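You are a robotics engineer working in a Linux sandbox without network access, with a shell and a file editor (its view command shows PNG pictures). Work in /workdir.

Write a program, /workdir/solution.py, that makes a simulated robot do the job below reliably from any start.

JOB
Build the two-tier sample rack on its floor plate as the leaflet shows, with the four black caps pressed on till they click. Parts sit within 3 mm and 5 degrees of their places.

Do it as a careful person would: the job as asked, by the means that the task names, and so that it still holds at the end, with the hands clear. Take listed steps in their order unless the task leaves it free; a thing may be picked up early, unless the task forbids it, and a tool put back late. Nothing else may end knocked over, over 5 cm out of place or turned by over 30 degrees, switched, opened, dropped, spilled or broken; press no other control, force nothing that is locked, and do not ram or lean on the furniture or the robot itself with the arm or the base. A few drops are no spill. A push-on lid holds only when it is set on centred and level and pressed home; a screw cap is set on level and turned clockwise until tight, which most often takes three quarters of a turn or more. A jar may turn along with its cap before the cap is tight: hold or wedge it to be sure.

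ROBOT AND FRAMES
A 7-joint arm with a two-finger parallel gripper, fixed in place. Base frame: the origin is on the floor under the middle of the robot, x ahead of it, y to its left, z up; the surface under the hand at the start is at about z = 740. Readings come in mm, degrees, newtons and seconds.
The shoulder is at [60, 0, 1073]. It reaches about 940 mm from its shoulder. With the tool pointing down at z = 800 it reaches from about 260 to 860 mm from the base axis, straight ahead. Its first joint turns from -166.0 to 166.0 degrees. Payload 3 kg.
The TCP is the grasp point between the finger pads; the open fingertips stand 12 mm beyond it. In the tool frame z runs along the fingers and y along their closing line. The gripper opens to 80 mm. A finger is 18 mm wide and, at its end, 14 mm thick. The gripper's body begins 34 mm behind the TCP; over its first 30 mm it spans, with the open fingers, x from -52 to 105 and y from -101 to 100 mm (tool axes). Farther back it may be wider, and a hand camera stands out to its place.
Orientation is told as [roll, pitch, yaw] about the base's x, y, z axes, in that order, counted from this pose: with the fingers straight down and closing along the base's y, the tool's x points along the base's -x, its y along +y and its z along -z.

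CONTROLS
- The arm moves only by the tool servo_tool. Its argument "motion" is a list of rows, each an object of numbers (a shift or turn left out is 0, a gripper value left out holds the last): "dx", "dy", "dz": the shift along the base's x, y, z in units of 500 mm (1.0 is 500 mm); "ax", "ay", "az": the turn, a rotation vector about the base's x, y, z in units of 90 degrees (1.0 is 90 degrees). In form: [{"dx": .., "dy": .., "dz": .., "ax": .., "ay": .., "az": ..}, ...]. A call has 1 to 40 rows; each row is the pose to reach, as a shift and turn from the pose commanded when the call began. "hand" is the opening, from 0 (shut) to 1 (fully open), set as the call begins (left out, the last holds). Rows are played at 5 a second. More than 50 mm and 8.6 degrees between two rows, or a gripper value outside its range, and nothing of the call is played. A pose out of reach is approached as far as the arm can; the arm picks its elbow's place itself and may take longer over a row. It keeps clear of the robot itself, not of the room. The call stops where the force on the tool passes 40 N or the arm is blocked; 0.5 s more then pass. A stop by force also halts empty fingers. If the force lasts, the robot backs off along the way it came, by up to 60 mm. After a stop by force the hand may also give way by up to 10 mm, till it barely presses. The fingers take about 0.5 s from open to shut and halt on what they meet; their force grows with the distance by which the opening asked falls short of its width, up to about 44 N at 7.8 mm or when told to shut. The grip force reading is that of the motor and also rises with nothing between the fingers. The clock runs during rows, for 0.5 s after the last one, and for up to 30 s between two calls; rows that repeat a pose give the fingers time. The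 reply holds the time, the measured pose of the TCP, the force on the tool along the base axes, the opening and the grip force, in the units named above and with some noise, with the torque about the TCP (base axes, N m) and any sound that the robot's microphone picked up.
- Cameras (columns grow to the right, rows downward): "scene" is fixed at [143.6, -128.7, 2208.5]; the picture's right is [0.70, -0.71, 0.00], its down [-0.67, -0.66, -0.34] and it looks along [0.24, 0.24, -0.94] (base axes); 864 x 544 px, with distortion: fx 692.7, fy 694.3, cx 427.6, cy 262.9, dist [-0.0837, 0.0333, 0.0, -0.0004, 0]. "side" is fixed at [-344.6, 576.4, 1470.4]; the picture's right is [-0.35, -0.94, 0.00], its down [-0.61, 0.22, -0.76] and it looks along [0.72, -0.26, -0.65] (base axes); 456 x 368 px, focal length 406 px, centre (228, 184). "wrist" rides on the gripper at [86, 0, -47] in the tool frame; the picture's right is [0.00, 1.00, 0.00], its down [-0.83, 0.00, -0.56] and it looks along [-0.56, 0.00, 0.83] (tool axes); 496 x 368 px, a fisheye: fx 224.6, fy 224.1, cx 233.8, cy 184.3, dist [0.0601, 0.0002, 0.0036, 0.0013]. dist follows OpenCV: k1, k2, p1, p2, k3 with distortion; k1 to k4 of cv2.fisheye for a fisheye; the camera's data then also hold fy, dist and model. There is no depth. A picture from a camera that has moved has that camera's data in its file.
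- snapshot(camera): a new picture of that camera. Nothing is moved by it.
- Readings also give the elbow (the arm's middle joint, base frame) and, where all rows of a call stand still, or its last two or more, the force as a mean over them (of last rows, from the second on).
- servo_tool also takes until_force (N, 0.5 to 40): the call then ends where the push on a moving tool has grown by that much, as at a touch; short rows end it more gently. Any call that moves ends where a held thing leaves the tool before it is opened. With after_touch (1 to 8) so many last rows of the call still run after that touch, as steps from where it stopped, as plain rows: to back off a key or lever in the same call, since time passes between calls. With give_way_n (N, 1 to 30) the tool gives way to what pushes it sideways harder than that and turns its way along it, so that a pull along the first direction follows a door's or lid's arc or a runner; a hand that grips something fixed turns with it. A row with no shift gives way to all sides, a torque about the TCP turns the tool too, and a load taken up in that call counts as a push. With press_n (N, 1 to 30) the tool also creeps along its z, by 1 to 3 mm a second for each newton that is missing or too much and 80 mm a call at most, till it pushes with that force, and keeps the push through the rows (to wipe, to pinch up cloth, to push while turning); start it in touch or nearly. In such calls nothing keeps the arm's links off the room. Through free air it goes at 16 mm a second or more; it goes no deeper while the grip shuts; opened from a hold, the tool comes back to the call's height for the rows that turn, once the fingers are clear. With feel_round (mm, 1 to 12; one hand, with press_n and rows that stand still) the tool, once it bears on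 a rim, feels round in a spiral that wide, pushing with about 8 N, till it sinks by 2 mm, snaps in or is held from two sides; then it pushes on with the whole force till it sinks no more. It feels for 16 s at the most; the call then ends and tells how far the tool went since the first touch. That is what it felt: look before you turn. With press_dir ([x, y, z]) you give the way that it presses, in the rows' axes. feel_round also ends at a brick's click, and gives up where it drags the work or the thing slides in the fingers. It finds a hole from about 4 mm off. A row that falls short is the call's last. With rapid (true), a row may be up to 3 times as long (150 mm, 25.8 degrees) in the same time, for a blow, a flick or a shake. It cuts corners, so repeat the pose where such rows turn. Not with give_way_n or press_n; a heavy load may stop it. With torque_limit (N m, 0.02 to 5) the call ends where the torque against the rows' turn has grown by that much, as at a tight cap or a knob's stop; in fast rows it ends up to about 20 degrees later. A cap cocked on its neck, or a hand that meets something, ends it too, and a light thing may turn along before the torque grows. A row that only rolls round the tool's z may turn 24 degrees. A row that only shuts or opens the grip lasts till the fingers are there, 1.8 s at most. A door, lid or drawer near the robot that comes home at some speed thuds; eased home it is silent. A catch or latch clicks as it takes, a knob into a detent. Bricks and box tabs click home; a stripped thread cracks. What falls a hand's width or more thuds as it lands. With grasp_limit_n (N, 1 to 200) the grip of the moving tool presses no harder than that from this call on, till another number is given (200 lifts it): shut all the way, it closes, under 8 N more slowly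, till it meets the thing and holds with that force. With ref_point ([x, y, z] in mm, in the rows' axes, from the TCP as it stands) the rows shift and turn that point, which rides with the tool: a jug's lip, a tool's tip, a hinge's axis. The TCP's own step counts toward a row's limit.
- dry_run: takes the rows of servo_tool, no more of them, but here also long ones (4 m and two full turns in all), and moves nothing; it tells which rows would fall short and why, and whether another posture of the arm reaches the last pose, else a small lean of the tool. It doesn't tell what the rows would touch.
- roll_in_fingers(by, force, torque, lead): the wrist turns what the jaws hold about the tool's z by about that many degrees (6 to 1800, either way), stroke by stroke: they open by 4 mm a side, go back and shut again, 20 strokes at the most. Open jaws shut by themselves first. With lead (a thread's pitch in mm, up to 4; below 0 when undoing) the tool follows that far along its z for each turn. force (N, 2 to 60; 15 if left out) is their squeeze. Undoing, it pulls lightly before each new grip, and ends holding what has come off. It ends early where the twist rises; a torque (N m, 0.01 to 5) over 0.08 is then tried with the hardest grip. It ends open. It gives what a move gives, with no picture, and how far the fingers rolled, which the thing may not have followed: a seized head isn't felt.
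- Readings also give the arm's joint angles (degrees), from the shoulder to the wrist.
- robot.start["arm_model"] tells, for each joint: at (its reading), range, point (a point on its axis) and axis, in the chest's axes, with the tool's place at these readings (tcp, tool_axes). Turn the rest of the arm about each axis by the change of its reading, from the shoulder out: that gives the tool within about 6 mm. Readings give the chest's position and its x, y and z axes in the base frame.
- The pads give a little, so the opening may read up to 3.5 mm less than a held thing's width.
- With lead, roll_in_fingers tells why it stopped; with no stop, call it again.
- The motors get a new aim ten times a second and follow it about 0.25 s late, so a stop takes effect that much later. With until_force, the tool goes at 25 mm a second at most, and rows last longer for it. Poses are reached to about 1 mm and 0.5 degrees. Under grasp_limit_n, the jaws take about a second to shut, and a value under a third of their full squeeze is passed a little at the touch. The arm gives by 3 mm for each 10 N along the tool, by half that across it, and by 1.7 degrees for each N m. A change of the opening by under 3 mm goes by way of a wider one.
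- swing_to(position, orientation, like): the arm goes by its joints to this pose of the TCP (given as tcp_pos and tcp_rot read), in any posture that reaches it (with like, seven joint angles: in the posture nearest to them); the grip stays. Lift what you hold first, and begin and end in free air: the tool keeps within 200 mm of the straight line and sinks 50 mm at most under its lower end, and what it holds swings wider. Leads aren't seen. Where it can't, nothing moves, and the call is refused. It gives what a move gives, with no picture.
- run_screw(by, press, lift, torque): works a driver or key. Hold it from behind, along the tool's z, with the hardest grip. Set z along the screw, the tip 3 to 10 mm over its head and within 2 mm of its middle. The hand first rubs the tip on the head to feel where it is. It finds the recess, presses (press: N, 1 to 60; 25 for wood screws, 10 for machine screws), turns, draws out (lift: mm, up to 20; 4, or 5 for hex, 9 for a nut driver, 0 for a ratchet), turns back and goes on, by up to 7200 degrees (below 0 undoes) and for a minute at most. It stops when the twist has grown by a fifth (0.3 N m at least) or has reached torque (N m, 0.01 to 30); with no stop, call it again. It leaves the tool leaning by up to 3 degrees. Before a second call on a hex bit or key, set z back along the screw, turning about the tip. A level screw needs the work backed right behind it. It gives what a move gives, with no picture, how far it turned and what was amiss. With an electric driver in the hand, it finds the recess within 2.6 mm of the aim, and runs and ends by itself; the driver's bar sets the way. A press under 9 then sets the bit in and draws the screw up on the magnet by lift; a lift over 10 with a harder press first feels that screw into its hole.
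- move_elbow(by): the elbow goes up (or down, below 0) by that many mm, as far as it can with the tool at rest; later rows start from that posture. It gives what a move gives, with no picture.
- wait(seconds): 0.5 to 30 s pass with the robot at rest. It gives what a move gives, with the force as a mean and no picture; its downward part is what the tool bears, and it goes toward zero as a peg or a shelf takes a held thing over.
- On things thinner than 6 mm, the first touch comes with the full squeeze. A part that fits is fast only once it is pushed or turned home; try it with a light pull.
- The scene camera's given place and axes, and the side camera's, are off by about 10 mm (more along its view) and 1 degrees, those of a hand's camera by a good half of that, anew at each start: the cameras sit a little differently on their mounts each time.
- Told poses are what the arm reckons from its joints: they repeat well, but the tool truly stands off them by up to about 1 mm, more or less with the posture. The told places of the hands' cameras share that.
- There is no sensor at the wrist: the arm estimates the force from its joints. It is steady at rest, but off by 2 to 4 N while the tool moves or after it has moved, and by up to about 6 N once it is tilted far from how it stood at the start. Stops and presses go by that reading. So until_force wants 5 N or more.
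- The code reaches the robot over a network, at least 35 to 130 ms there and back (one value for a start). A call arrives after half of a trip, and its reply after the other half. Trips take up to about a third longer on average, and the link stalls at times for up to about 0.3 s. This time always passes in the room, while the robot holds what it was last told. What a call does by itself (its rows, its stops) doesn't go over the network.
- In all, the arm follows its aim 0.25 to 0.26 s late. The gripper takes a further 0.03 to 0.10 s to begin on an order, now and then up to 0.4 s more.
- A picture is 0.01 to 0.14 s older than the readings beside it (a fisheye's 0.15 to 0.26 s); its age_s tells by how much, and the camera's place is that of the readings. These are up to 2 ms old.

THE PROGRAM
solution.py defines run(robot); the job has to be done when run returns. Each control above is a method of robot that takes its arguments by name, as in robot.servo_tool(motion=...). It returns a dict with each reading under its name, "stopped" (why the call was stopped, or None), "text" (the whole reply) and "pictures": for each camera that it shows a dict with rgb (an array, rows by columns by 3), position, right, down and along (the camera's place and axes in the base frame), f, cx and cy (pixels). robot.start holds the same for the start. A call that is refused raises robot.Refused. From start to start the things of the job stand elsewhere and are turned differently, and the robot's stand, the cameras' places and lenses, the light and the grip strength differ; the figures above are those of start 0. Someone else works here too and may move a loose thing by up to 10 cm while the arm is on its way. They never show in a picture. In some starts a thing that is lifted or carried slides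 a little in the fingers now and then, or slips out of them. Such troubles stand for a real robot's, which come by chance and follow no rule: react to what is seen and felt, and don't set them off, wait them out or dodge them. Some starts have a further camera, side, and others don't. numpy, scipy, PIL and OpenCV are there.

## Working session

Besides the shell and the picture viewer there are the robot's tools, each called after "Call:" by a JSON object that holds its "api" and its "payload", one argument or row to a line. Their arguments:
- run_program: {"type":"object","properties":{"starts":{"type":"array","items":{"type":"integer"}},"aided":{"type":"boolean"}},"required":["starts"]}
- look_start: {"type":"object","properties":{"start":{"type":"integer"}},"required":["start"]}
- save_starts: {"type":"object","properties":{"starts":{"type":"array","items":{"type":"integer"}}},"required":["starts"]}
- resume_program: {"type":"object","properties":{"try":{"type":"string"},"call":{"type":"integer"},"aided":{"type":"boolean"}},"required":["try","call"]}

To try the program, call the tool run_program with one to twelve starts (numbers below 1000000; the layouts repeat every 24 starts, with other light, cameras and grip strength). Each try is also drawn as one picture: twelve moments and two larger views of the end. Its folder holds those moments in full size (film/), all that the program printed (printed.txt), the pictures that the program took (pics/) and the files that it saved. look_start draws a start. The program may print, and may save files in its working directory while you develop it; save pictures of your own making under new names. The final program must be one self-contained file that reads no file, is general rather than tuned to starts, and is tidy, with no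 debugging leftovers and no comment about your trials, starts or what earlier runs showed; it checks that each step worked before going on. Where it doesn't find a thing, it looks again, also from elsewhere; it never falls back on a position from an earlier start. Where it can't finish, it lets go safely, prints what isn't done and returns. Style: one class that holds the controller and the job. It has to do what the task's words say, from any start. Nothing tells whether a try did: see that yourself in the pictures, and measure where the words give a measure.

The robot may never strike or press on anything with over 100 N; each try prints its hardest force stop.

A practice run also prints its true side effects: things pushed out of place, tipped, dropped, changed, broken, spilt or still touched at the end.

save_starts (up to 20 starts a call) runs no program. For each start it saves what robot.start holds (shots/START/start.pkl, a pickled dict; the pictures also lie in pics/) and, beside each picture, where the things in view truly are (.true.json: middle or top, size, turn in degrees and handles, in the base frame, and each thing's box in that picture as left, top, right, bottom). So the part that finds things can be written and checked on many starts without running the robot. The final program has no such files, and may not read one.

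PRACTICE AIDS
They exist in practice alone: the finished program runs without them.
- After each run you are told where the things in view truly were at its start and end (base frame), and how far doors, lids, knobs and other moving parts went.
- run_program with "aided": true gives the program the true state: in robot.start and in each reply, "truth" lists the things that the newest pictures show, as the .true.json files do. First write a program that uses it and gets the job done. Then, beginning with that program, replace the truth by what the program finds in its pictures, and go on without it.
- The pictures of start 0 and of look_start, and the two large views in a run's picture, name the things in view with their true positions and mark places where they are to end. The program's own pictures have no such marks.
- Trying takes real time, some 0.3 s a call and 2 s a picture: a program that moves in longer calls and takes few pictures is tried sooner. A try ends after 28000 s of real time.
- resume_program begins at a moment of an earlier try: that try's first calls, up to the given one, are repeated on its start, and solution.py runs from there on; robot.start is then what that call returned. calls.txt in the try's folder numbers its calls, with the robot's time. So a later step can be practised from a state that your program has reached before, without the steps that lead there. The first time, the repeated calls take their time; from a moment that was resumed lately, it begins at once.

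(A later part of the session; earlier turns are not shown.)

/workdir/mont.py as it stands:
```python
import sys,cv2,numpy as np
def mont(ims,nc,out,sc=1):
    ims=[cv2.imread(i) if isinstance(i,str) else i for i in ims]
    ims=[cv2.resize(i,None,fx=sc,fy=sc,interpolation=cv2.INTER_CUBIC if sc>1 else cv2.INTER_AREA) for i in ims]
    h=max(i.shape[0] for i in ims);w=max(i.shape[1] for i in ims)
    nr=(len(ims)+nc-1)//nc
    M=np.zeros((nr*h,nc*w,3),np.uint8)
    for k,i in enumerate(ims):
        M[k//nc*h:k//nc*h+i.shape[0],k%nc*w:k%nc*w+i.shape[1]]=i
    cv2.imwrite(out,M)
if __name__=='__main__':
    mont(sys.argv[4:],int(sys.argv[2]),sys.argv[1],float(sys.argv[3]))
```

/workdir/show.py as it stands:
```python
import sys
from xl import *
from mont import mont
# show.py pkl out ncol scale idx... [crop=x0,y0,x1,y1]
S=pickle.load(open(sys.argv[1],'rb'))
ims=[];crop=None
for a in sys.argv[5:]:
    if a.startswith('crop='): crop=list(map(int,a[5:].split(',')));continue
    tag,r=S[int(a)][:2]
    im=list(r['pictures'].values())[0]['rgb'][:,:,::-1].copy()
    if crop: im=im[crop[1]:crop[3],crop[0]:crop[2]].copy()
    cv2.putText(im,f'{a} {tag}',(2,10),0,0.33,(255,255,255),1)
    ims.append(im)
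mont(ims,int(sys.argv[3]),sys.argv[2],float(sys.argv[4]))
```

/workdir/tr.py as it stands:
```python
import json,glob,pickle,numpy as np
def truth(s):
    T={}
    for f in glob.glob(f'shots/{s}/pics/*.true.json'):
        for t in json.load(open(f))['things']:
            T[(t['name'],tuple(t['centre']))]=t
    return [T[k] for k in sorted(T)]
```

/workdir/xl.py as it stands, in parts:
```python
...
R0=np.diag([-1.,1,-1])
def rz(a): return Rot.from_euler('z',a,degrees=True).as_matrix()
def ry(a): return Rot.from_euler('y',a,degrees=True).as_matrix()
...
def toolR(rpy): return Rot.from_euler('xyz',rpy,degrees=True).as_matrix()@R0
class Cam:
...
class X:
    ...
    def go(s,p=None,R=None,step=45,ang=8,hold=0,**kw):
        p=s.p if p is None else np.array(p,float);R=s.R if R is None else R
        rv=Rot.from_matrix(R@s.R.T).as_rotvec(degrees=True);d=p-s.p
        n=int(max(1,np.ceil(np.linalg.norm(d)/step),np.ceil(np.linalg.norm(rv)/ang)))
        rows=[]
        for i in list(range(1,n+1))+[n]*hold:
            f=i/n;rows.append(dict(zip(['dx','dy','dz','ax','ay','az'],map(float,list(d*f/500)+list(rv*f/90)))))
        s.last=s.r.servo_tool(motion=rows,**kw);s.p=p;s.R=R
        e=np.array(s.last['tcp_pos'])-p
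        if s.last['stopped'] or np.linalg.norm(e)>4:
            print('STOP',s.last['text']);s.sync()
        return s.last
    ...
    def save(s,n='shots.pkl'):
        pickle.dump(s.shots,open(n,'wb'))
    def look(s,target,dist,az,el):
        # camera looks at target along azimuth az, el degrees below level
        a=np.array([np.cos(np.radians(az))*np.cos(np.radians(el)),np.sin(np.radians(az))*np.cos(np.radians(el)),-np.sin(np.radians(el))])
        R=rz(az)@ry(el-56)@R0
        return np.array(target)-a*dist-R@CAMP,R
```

View /workdir/v/a.png

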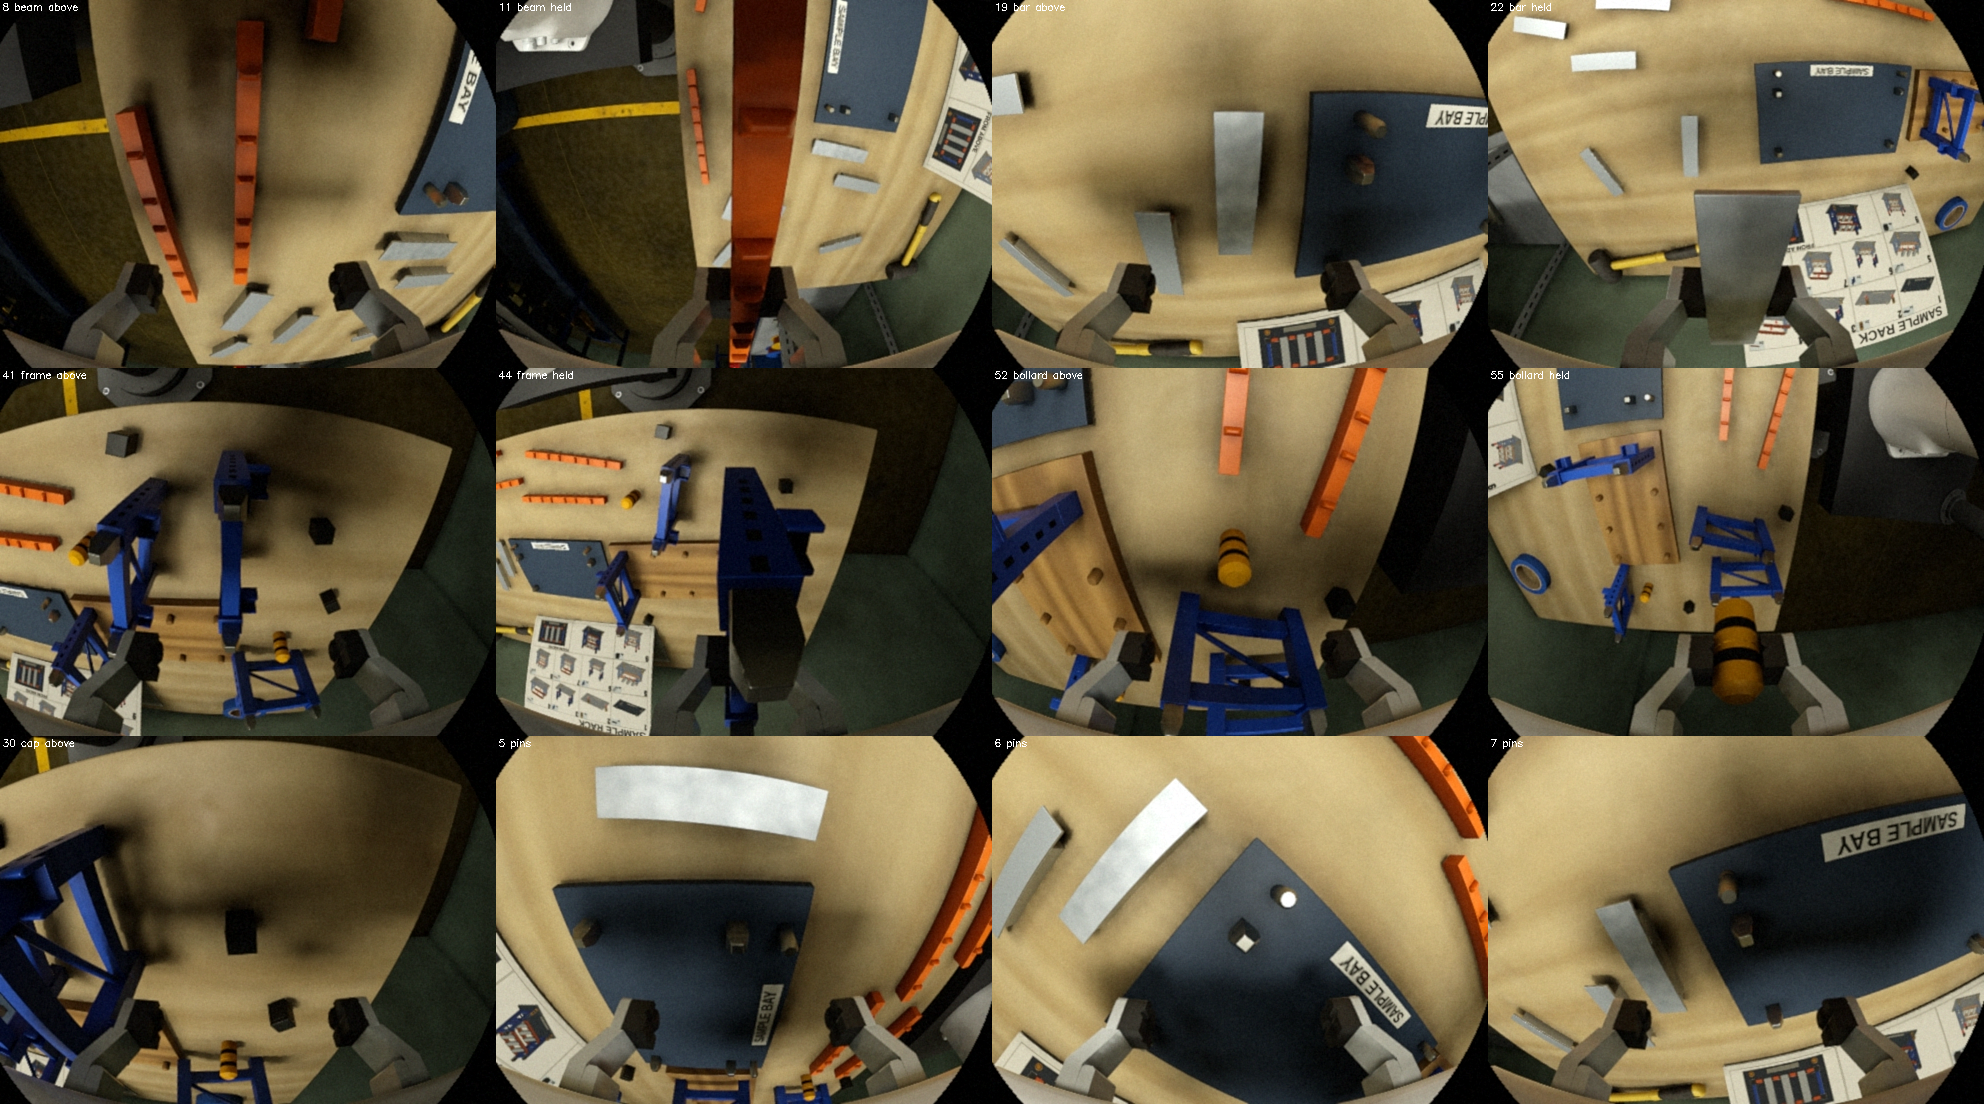

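```bash
cd /workdir; mkdir -p src
cat > src/a_geom.py <<'E'
"""Builds the two-tier sample rack on its floor plate.

Parts are found by fitting their shapes to pictures of the wrist camera. Lengths are in mm,
angles in degrees, and poses are 4 x 4 matrices in the base frame unless told otherwise.
"""
from functools import lru_cache
from itertools import product
from types import SimpleNamespace

import cv2
import numpy as np
from scipy import ndimage
from scipy.spatial import ConvexHull, cKDTree
from scipy.spatial.transform import Rotation


# ---------------------------------------------------------------- poses

def shift(x=0.0, y=0.0, z=0.0):
    pose = np.eye(4)
    pose[:3, 3] = x, y, z
    return pose


def turn(x=0.0, y=0.0, z=0.0):
    """The pose that turns by this rotation vector."""
    pose = np.eye(4)
    pose[:3, :3] = cv2.Rodrigues(np.radians([x, y, z]).astype(float))[0]
    return pose


def inverse(pose):
    out = np.eye(4)
    out[:3, :3] = pose[:3, :3].T
    out[:3, 3] = -pose[:3, 3] @ pose[:3, :3]
    return out


def apply(pose, points):
    return np.asarray(points) @ pose[:3, :3].T + pose[:3, 3]


def nudge(pose, step, pivot):
    """The pose shifted by step[:3] and turned by step[3:] about the pivot."""
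    return shift(*(pivot + step[:3])) @ turn(*step[3:]) @ shift(*-pivot) @ pose


def turn_between(start, end):
    """The rotation vector that takes one pose's axes to the other's."""
    return Rotation.from_matrix(end[:3, :3] @ start[:3, :3].T).as_rotvec(degrees=True)


def heading(vector):
    return np.degrees(np.arctan2(vector[1], vector[0]))


def tilt(pose):
    return np.degrees(np.arccos(np.clip(pose[2, 2], -1, 1)))


def wrap(angle, middle=0.0):
    return (angle - middle + 180) % 360 - 180 + middle


def norm(vectors):
    return np.linalg.norm(vectors, axis=-1)


def unit(vectors):
    return vectors / (norm(vectors)[..., None] + 1e-12)


# ---------------------------------------------------------------- shapes

def block(x, y, *sections):
    """Corners of a stack of rectangles (z, half x, half y) centred on x, y."""
    return np.array([(x + i * half_x, y + j * half_y, z) for z, half_x, half_y in sections
                     for i in (-1, 1) for j in (-1, 1)], float)


def box(x, y, z):
    return np.array(list(product(x, y, z)), float)


def rod(x, y, *sections, sides=20):
    """Corners of a stack of circles (z, radius) centred on x, y."""
    angles = np.arange(sides) * 2 * np.pi / sides
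    return np.array([(x + r * np.cos(a), y + r * np.sin(a), z) for z, r in sections for a in angles])


def make_shape(pieces, spacing=2.5):
    """A union of convex pieces (colour, corners): their planes, and points along their edges."""
    planes, samples = [], []
    for number, (_, corners) in enumerate(pieces):
        hull = ConvexHull(corners)
        planes.append(np.unique(hull.equations.round(4), axis=0))
        normals = hull.equations[:, :3]
        for i, k in product(range(len(normals)), range(3)):
            j = hull.neighbors[i, k]
            if j > i and normals[i] @ normals[j] < 0.9999:
                a, b = corners[np.delete(hull.simplices[i], k)]
                count = max(1, round(norm(b - a) / spacing))
                samples += [np.r_[a + (b - a) * (n + 0.5) / count, unit(b - a), normals[i], normals[j], number]
                            for n in range(count)]
    samples = np.array(samples)
    corners = np.vstack([piece[1] for piece in pieces])
    middle = (corners.min(0) + corners.max(0)) / 2
    return SimpleNamespace(
        planes=np.vstack(planes), firsts=np.cumsum([0] + [len(p) for p in planes[:-1]]),
        colours=np.array([piece[0] for piece in pieces]), corners=corners, middle=middle,
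        radius=norm(corners - middle).max(), points=samples[:, :3], along=samples[:, 3:6],
        faces=(samples[:, 6:9], samples[:, 9:12]), piece=samples[:, 12].astype(int))


def distance(shape, points):
    """About how far points, given in the shape's frame, lie outside it."""
    heights = shape.planes[:, :3] @ points.T + shape.planes[:, 3:]
    return np.maximum.reduceat(heights, shape.firsts).min(0)


def cast(shape, pose, eye, rays):
    """How far unit rays from the eye go till they meet the shape, and the colour they meet."""
    back = inverse(pose)
    eye, rays = apply(back, eye), rays @ pose[:3, :3]
    depth, colour = np.full(len(rays), np.inf), np.full(len(rays), -1)
    to_middle = shape.middle - eye
    near = to_middle @ to_middle - np.maximum(rays @ to_middle, 0) ** 2 < shape.radius ** 2
    if near.any():
        slope = shape.planes[:, :3] @ rays[near].T
        reach = -(shape.planes[:, :3] @ eye + shape.planes[:, 3])[:, None] / (slope + 1e-12)
        enter = np.maximum.reduceat(np.where(slope < 0, reach, 0), shape.firsts)
        leave = np.minimum.reduceat(np.where(slope < 0, np.inf, reach), shape.firsts)
        enter[(enter >= leave) | (enter <= 0)] = np.inf
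        depth[near] = enter.min(0)
        colour[near] = np.where(np.isfinite(depth[near]), shape.colours[enter.argmin(0)], -1)
    return depth, colour


def cast_all(bodies, eye, rays):
    """Like cast, for the nearest of several bodies (shape, pose)."""
    depth, colour = np.full(len(rays), np.inf), np.full(len(rays), -1)
    for shape, pose in bodies:
        own_depth, own_colour = cast(shape, pose, eye, rays)
        colour = np.where(own_depth < depth, own_colour, colour)
        depth = np.minimum(depth, own_depth)
    return depth, colour


E
cat > dims.py <<'E'
exec(open('src/a_geom.py').read())
from xl import Cam,toolR,pickle
from mont import mont
from scipy.optimize import least_squares
S=pickle.load(open('runs/004_start20/shots.pkl','rb'))
def tool(r):
    T=np.eye(4);T[:3,:3]=toolR(r['tcp_rot']);T[:3,3]=r['tcp_pos'];return T
sc=Cam(S[45][1]['pictures']['scene']);C0=np.eye(4);C0[:3,:3]=sc.R;C0[:3,3]=sc.p
def proj(C,P): return cv2.projectPoints(apply(inverse(C),P).reshape(-1,3),np.zeros(3),np.zeros(3),sc.K,sc.k)[0].reshape(-1,2)
def p6(v): return shift(*v[:3])@turn(*v[3:6])
if __name__=='__main__':
    # hand-picked post corners; frame x = tool y, frame z = -tool z
    F0=np.array([[0,1,0,0],[1,0,0,0],[0,0,-1,88.4],[0,0,0,1.]])
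    obs={49:[((9,-58,100),(659-540,695-544)),((9,58,100),(975-540,700-544)),((9,-58,0),(659-540,965-544)),((9,58,0),(973-540,964-544))],
     47:[((-9,58,100),(1204-1080,153)),((-9,-58,100),(1521-1080,154)),((-9,58,0),(1202-1080,418)),((-9,-58,0),(1517-1080,424))],
     45:[((-9,-58,100),(252,97)),((9,-58,100),(325,98)),((-9,-58,0),(250,505)),((9,-58,0),(322,506))],
     51:[((-9,58,0),(1336-1080,588-544)),((9,58,0),(1402-1080,588-544)),((-9,-58,0),(1333-1080,1032-544)),((9,-58,0),(1398-1080,1033-544))]}
    def res(v):
        C=C0@p6(v[:6]);F=F0@p6(v[6:]);o=[]
        for i,l in obs.items():
            o.append((proj(C,apply(tool(S[i][2])@F,[a for a,b in l]))-np.array([b for a,b in l])-[160,0]).ravel())
        return np.concatenate(o)
    print(res(np.zeros(12)).round())
    r=least_squares(res,np.zeros(12));print(r.x.round(2),r.fun.round(1))
    pickle.dump((C0@p6(r.x[:6]),F0@p6(r.x[6:])),open('sc20.pkl','wb'))
E
python3 dims.py
```

```text
[  -5.    4.  -19.    0.   -4.   -2.  -16.   -6.   -8.    3.  -22.    1.
   -6.   -3.  -20.   -6.  -21.    8.  -23.    7.  -17.  -12.  -20.  -13.
  -21.  432.  -22.  432.  -18. -433.  -18. -434.]
[-6.58000e+00 -8.92677e+03  4.79000e+01 -3.96800e+01  4.16000e+00
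  1.26600e+01  3.48300e+01  2.43300e+01  8.81719e+03 -1.15500e+01
  6.35000e+00 -3.18300e+01] [ -14.6  -62.5   56.7   19.2   32.7 -127.2  -18.9  -43.   -61.7    3.6
  -73.1  -53.5   58.9  -60.3    7.5  -34.3   -2.3   85.4   10.3   96.3
   20.    -5.     5.5   15.    28.5  268.6  -36.9  268.2   28.1 -178.5
  -36.3 -179.9]
```

```bash
cd /workdir; python3 - <<'E'
s=open('dims.py').read()
s=s.replace("51:[((-9,58,0),(1336-1080,588-544)),((9,58,0),(1402-1080,588-544)),((-9,-58,0),(1333-1080,1032-544)),((9,-58,0)","51:[((-9,-58,0),(1336-1080,588-544)),((9,-58,0),(1402-1080,588-544)),((-9,58,0),(1333-1080,1032-544)),((9,58,0)")
open('dims.py','w').write(s)
E
python3 dims.py | tail -4
cat > dims2.py <<'E'
from dims import *
C,F=pickle.load(open('sc20.pkl','rb'))
def rect(i,T,fn,ur,vr,k=8,g=0.5):
    u=np.arange(ur[0],ur[1],1/k);v=np.arange(vr[1],vr[0],-1/k);U,V=np.meshgrid(u,v)
    P=np.stack([np.broadcast_to(a,U.shape) for a in fn(U,V)],-1).reshape(-1,3)
    uv=proj(C,apply(tool(S[i][2])@T,P)).reshape(*U.shape,2).astype(np.float32)
    im=cv2.remap(S[i][1]['pictures']['scene']['rgb'][:,:,::-1],uv,None,cv2.INTER_CUBIC)
    im=(255*(im/255.)**g).astype(np.uint8);o=im.copy();st=5 if k>=6 else 10
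    for a in range(int(np.ceil(ur[0]/st))*st,int(ur[1]),st):
        x=int(round((a-ur[0])*k));cv2.line(o,(x,0),(x,im.shape[0]),(0,255,0),1)
    for a in range(int(np.ceil(vr[0]/st))*st,int(vr[1]),st):
        y=int(round((vr[1]-a)*k));cv2.line(o,(0,y),(im.shape[1],y),(0,255,0),1)
    im=cv2.addWeighted(im,.7,o,.3,0)
    for a in range(int(np.ceil(ur[0]/st))*st,int(ur[1]),st): cv2.putText(im,str(a),(int((a-ur[0])*k)-8,12),0,.35,(255,255,255),1)
    for a in range(int(np.ceil(vr[0]/st))*st,int(vr[1]),st): cv2.putText(im,str(a),(0,int((vr[1]-a)*k)+3),0,.35,(255,255,255),1)
    return im
def pad(ims,ax):
    m=max(i.shape[1-ax] for i in ims)
    return np.concatenate([np.pad(i,((0,m-i.shape[0]) if ax else (0,4),(0,4) if ax else (0,m-i.shape[1]),(0,0))) for i in ims],ax)
I=np.eye(4)
if __name__=='__main__':
  a=pad([rect(49,F,lambda u,v:(22,u,v),(32,66),(58,125)),rect(49,F,lambda u,v:(22,u,v),(-66,-32),(58,125)),rect(45,F,lambda u,v:(u,-55,v),(-16,28),(58,125)),rect(45,F,lambda u,v:(u,-59.5,v),(-16,28),(58,125)),rect(49,F,lambda u,v:(6,u,v),(-62,62),(-4,125),4)],1)
  b=rect(14,I,lambda u,v:(u,-6,-v),(-105,105),(-18,16))
  c=pad([rect(25,I,lambda u,v:(u,-13,-v),(-62,62),(-18,16)),rect(23,I,lambda u,v:(-42,u,-v),(-22,22),(-18,16)),rect(12,I,lambda u,v:(-100,u,-v),(-16,16),(-18,16))],1)
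  cv2.imwrite('v/a.png',pad([a,b,c],0))
E
python3 dims2.py
```

```text
 -18. -12. -18. -13.]
[-6.03 -1.14  7.54 -0.25  0.33 -0.54  0.04 -0.39  0.23 -0.08 -0.09 -0.14] [ 2.8 -1.7 -0.5 -1.6  1.3  2.1 -0.8  1.2  0.7 -1.7 -1.8 -1.2  1.3  1.2
 -2.3  1.1 -0.6 -0.3  0.7 -0.7 -0.6  2.   0.6  1.  -1.6  0.3  1.   1.3
 -1.6 -1.1  1.6 -2.1]
```

View /workdir/v/a.png

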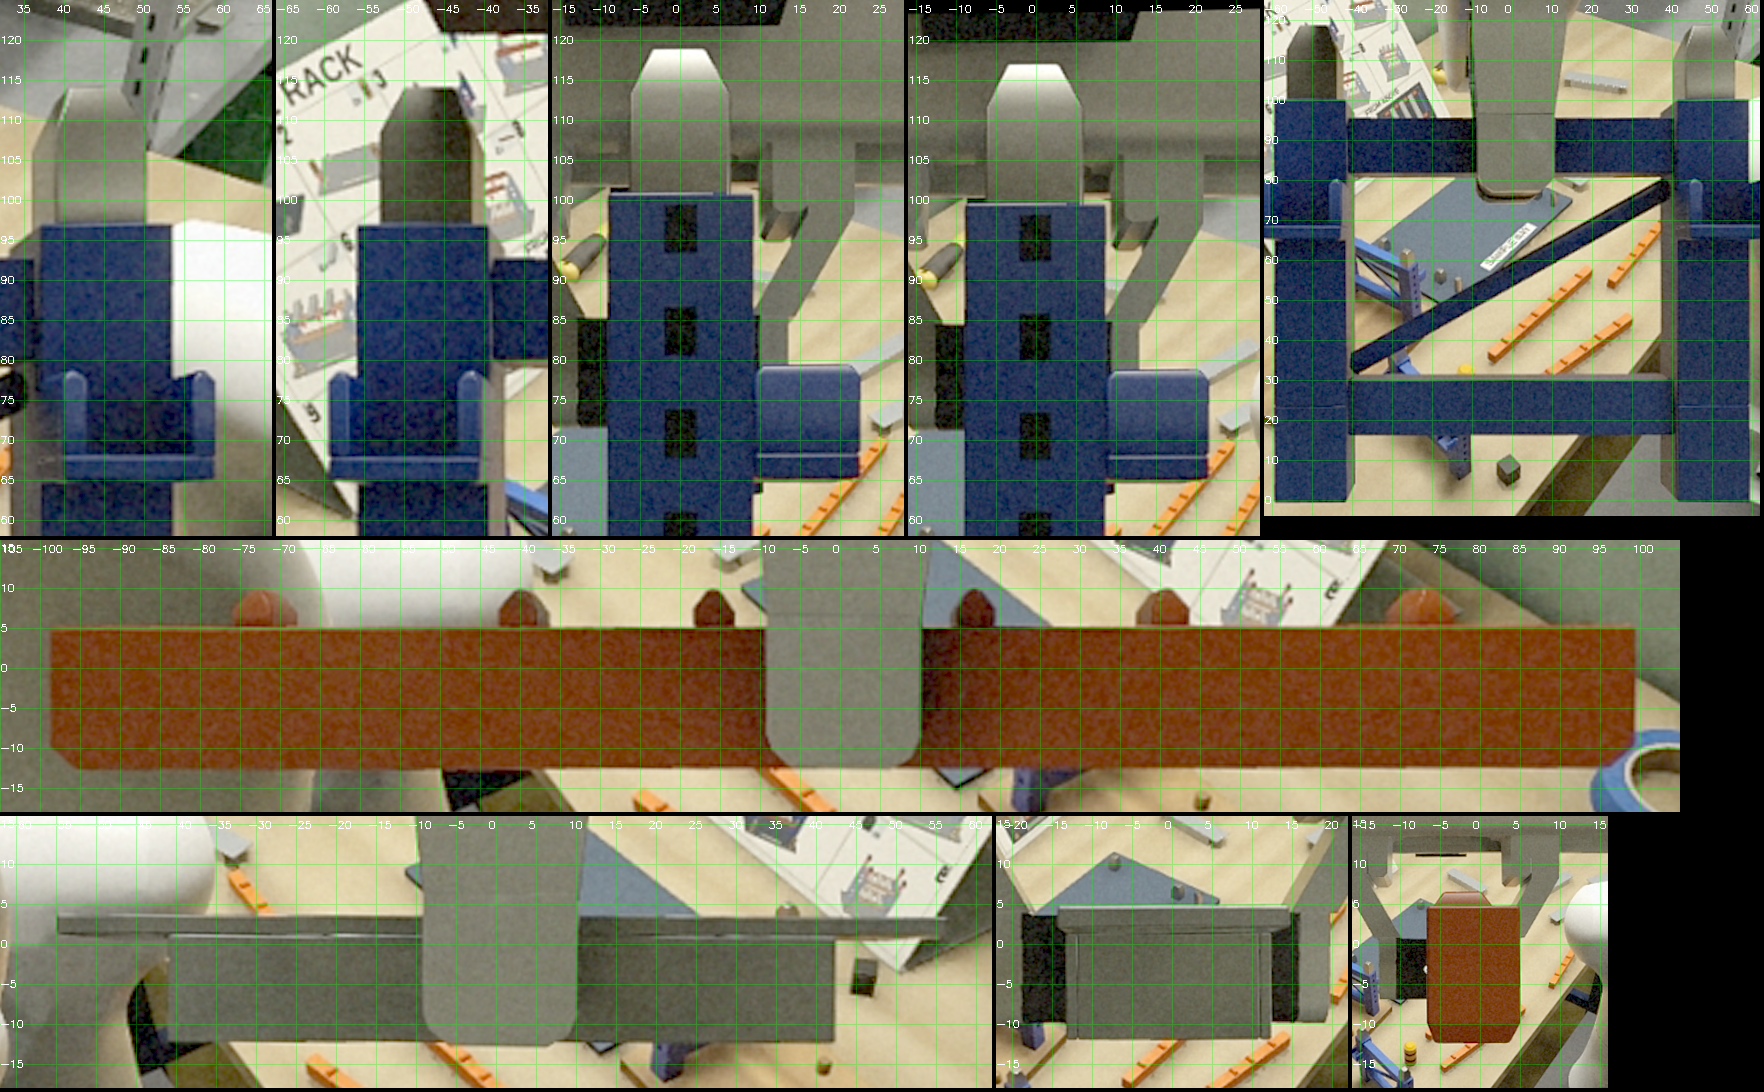

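```bash
cd /workdir; python3 - <<'E'
s=open('dims.py').read()
s=s.replace("F=F0@p6(v[6:]);o=[]","F=F0@p6(v[6:]);o=[];k=np.array([1+v[12],59/58,1+v[13]])").replace("[a for a,b in l]))","np.array([a for a,b in l])*k))").replace("np.zeros(12)","np.zeros(14)").replace("r.x.round(2)","r.x.round(3).tolist()")
open('dims.py','w').write(s)
E
python3 dims.py | tail -3
cat > dims3.py <<'E'
from dims2 import *
a=pad([rect(49,F,lambda u,v:(22,u,v),(36,64),(60,84),10),rect(45,F,lambda u,v:(u,-55,v),(-12,12),(98,122),10),rect(51,F,lambda u,v:(u,v,0),(-12,12),(38,62),10,.35),rect(62,I,lambda u,v:(u,v,31.7),(-12,12),(-12,12),10),rect(14,I,lambda u,v:(u,0,-v),(10,80),(-8,16),10)],1)
b=pad([rect(58,I,lambda u,v:(u,0,-v),(-70,120),(-36,70),4),rect(56,I,lambda u,v:(0,u,-v),(-50,50),(-36,40),6),rect(36,I,lambda u,v:(u,-15,-v),(-30,30),(-16,50),6)],1)
c=pad([rect(47,I,lambda u,v:(u,0,-v),(-70,130),(0,85),4),rect(51,I,lambda u,v:(v,u,-36),(-115,115),(-60,50),3.5)],1)
cv2.imwrite('v/a.png',pad([a,b,c],0))
E
python3 dims3.py
```

```text
[-6.1, -0.921, 6.266, -0.076, 0.341, -0.55, 0.05, -0.558, 0.778, -0.071, -0.11, -0.161, -0.023, -0.004] [ 0.8 -0.2  0.4 -0.  -0.9  0.6  0.3 -0.2 -0.2 -0.3  0.2  0.5  0.1 -0.3
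 -0.1 -0.3  0.4  0.2 -0.2 -0.2  0.4  0.7 -0.1 -0.3 -0.5 -0.3 -0.4  0.6
 -0.5  0.2  0.4 -0.8]
```

View /workdir/v/a.png

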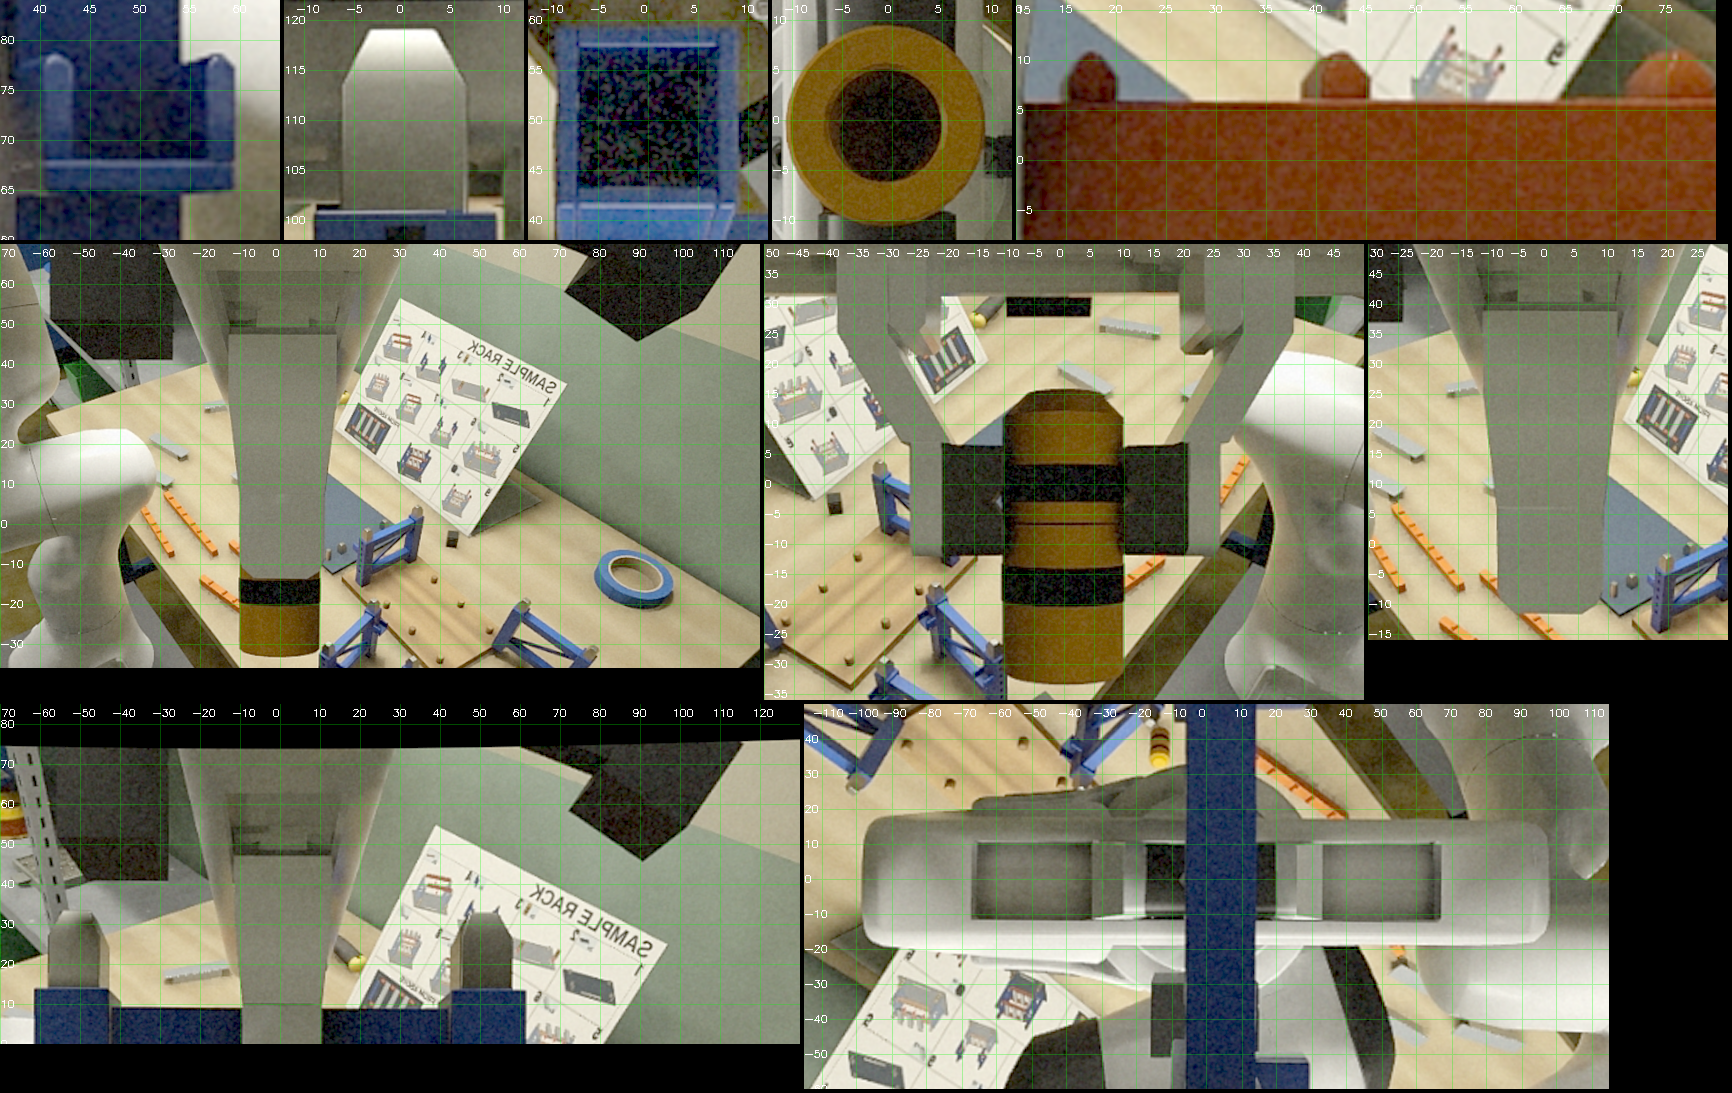

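```bash
cd /workdir
cat > x3.py <<'E'
def run(robot):
    x=X(robot)
    def snap(tag,cam='wrist'):
        r=robot.snapshot(camera=cam);x.shots.append((tag,r,{k:v for k,v in x.last.items() if k not in('truth','pictures')}))
    T=robot.start['truth']
    x.shots.append(('start',robot.start,None))
    P=np.array([t for t in T if 'plate' in t['name']][0]['centre']);P[2]=745
    S=np.array([60,0,0.]);a0=np.degrees(np.arctan2(P[1],P[0]-60))
    def pol(r,a,z): return S+[r*np.cos(np.radians(a)),r*np.sin(np.radians(a)),z]
    try:
      x.go(pol(400,a0,1040),rz(a0)@R0)
      for da in (56,28,0,-28,-56):
        x.go(pol(390,a0+da,1040),rz(a0+da)@ry(10)@R0,hold=1);snap('inner')
      for da in (-62,-36,-10,16,42):
        x.go(pol(620,a0+da,1050),rz(a0+da+70)@ry(10)@R0,hold=1);snap('outer')
      for az,el,d in((90,56,290),(165,75,270),(80,80,230),(0,50,280),(0,82,220),(-85,60,290)):
        x.go(*x.look(P,d,a0+az,el),hold=1);snap('plate')
      for name,z in (('deck bar',823),('rack beam',870),('guard bollard',900),('end frame',915)):
        L=sorted([t for t in T if t['name']==name],key=lambda t:abs(np.hypot(t['centre'][0]-60,t['centre'][1])-520))
        for t in L[:3 if 'frame' in name else 1]:
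          c=t['centre']
          if np.hypot(c[0]-60,c[1])>770: continue
          a=np.degrees(np.arctan2(c[1],c[0]-60));yaw=t['yaw']+(0 if 'beam' in name else 90);yaw=(yaw-a+70)%180-70+a
          x.go([x.p[0],x.p[1],950]);x.go(c[:2]+[950],rz(a)@R0);x.go(R=rz(yaw)@R0);x.go(c[:2]+[z],hold=1);snap(name)
    finally:
      x.save()
E
cat xl.py x3.py | sed "s/print('STOP',s.last\['text'\])/print('STOP',s.last['stopped'],e.round())/" > solution.py
```

```text
(no output)
```

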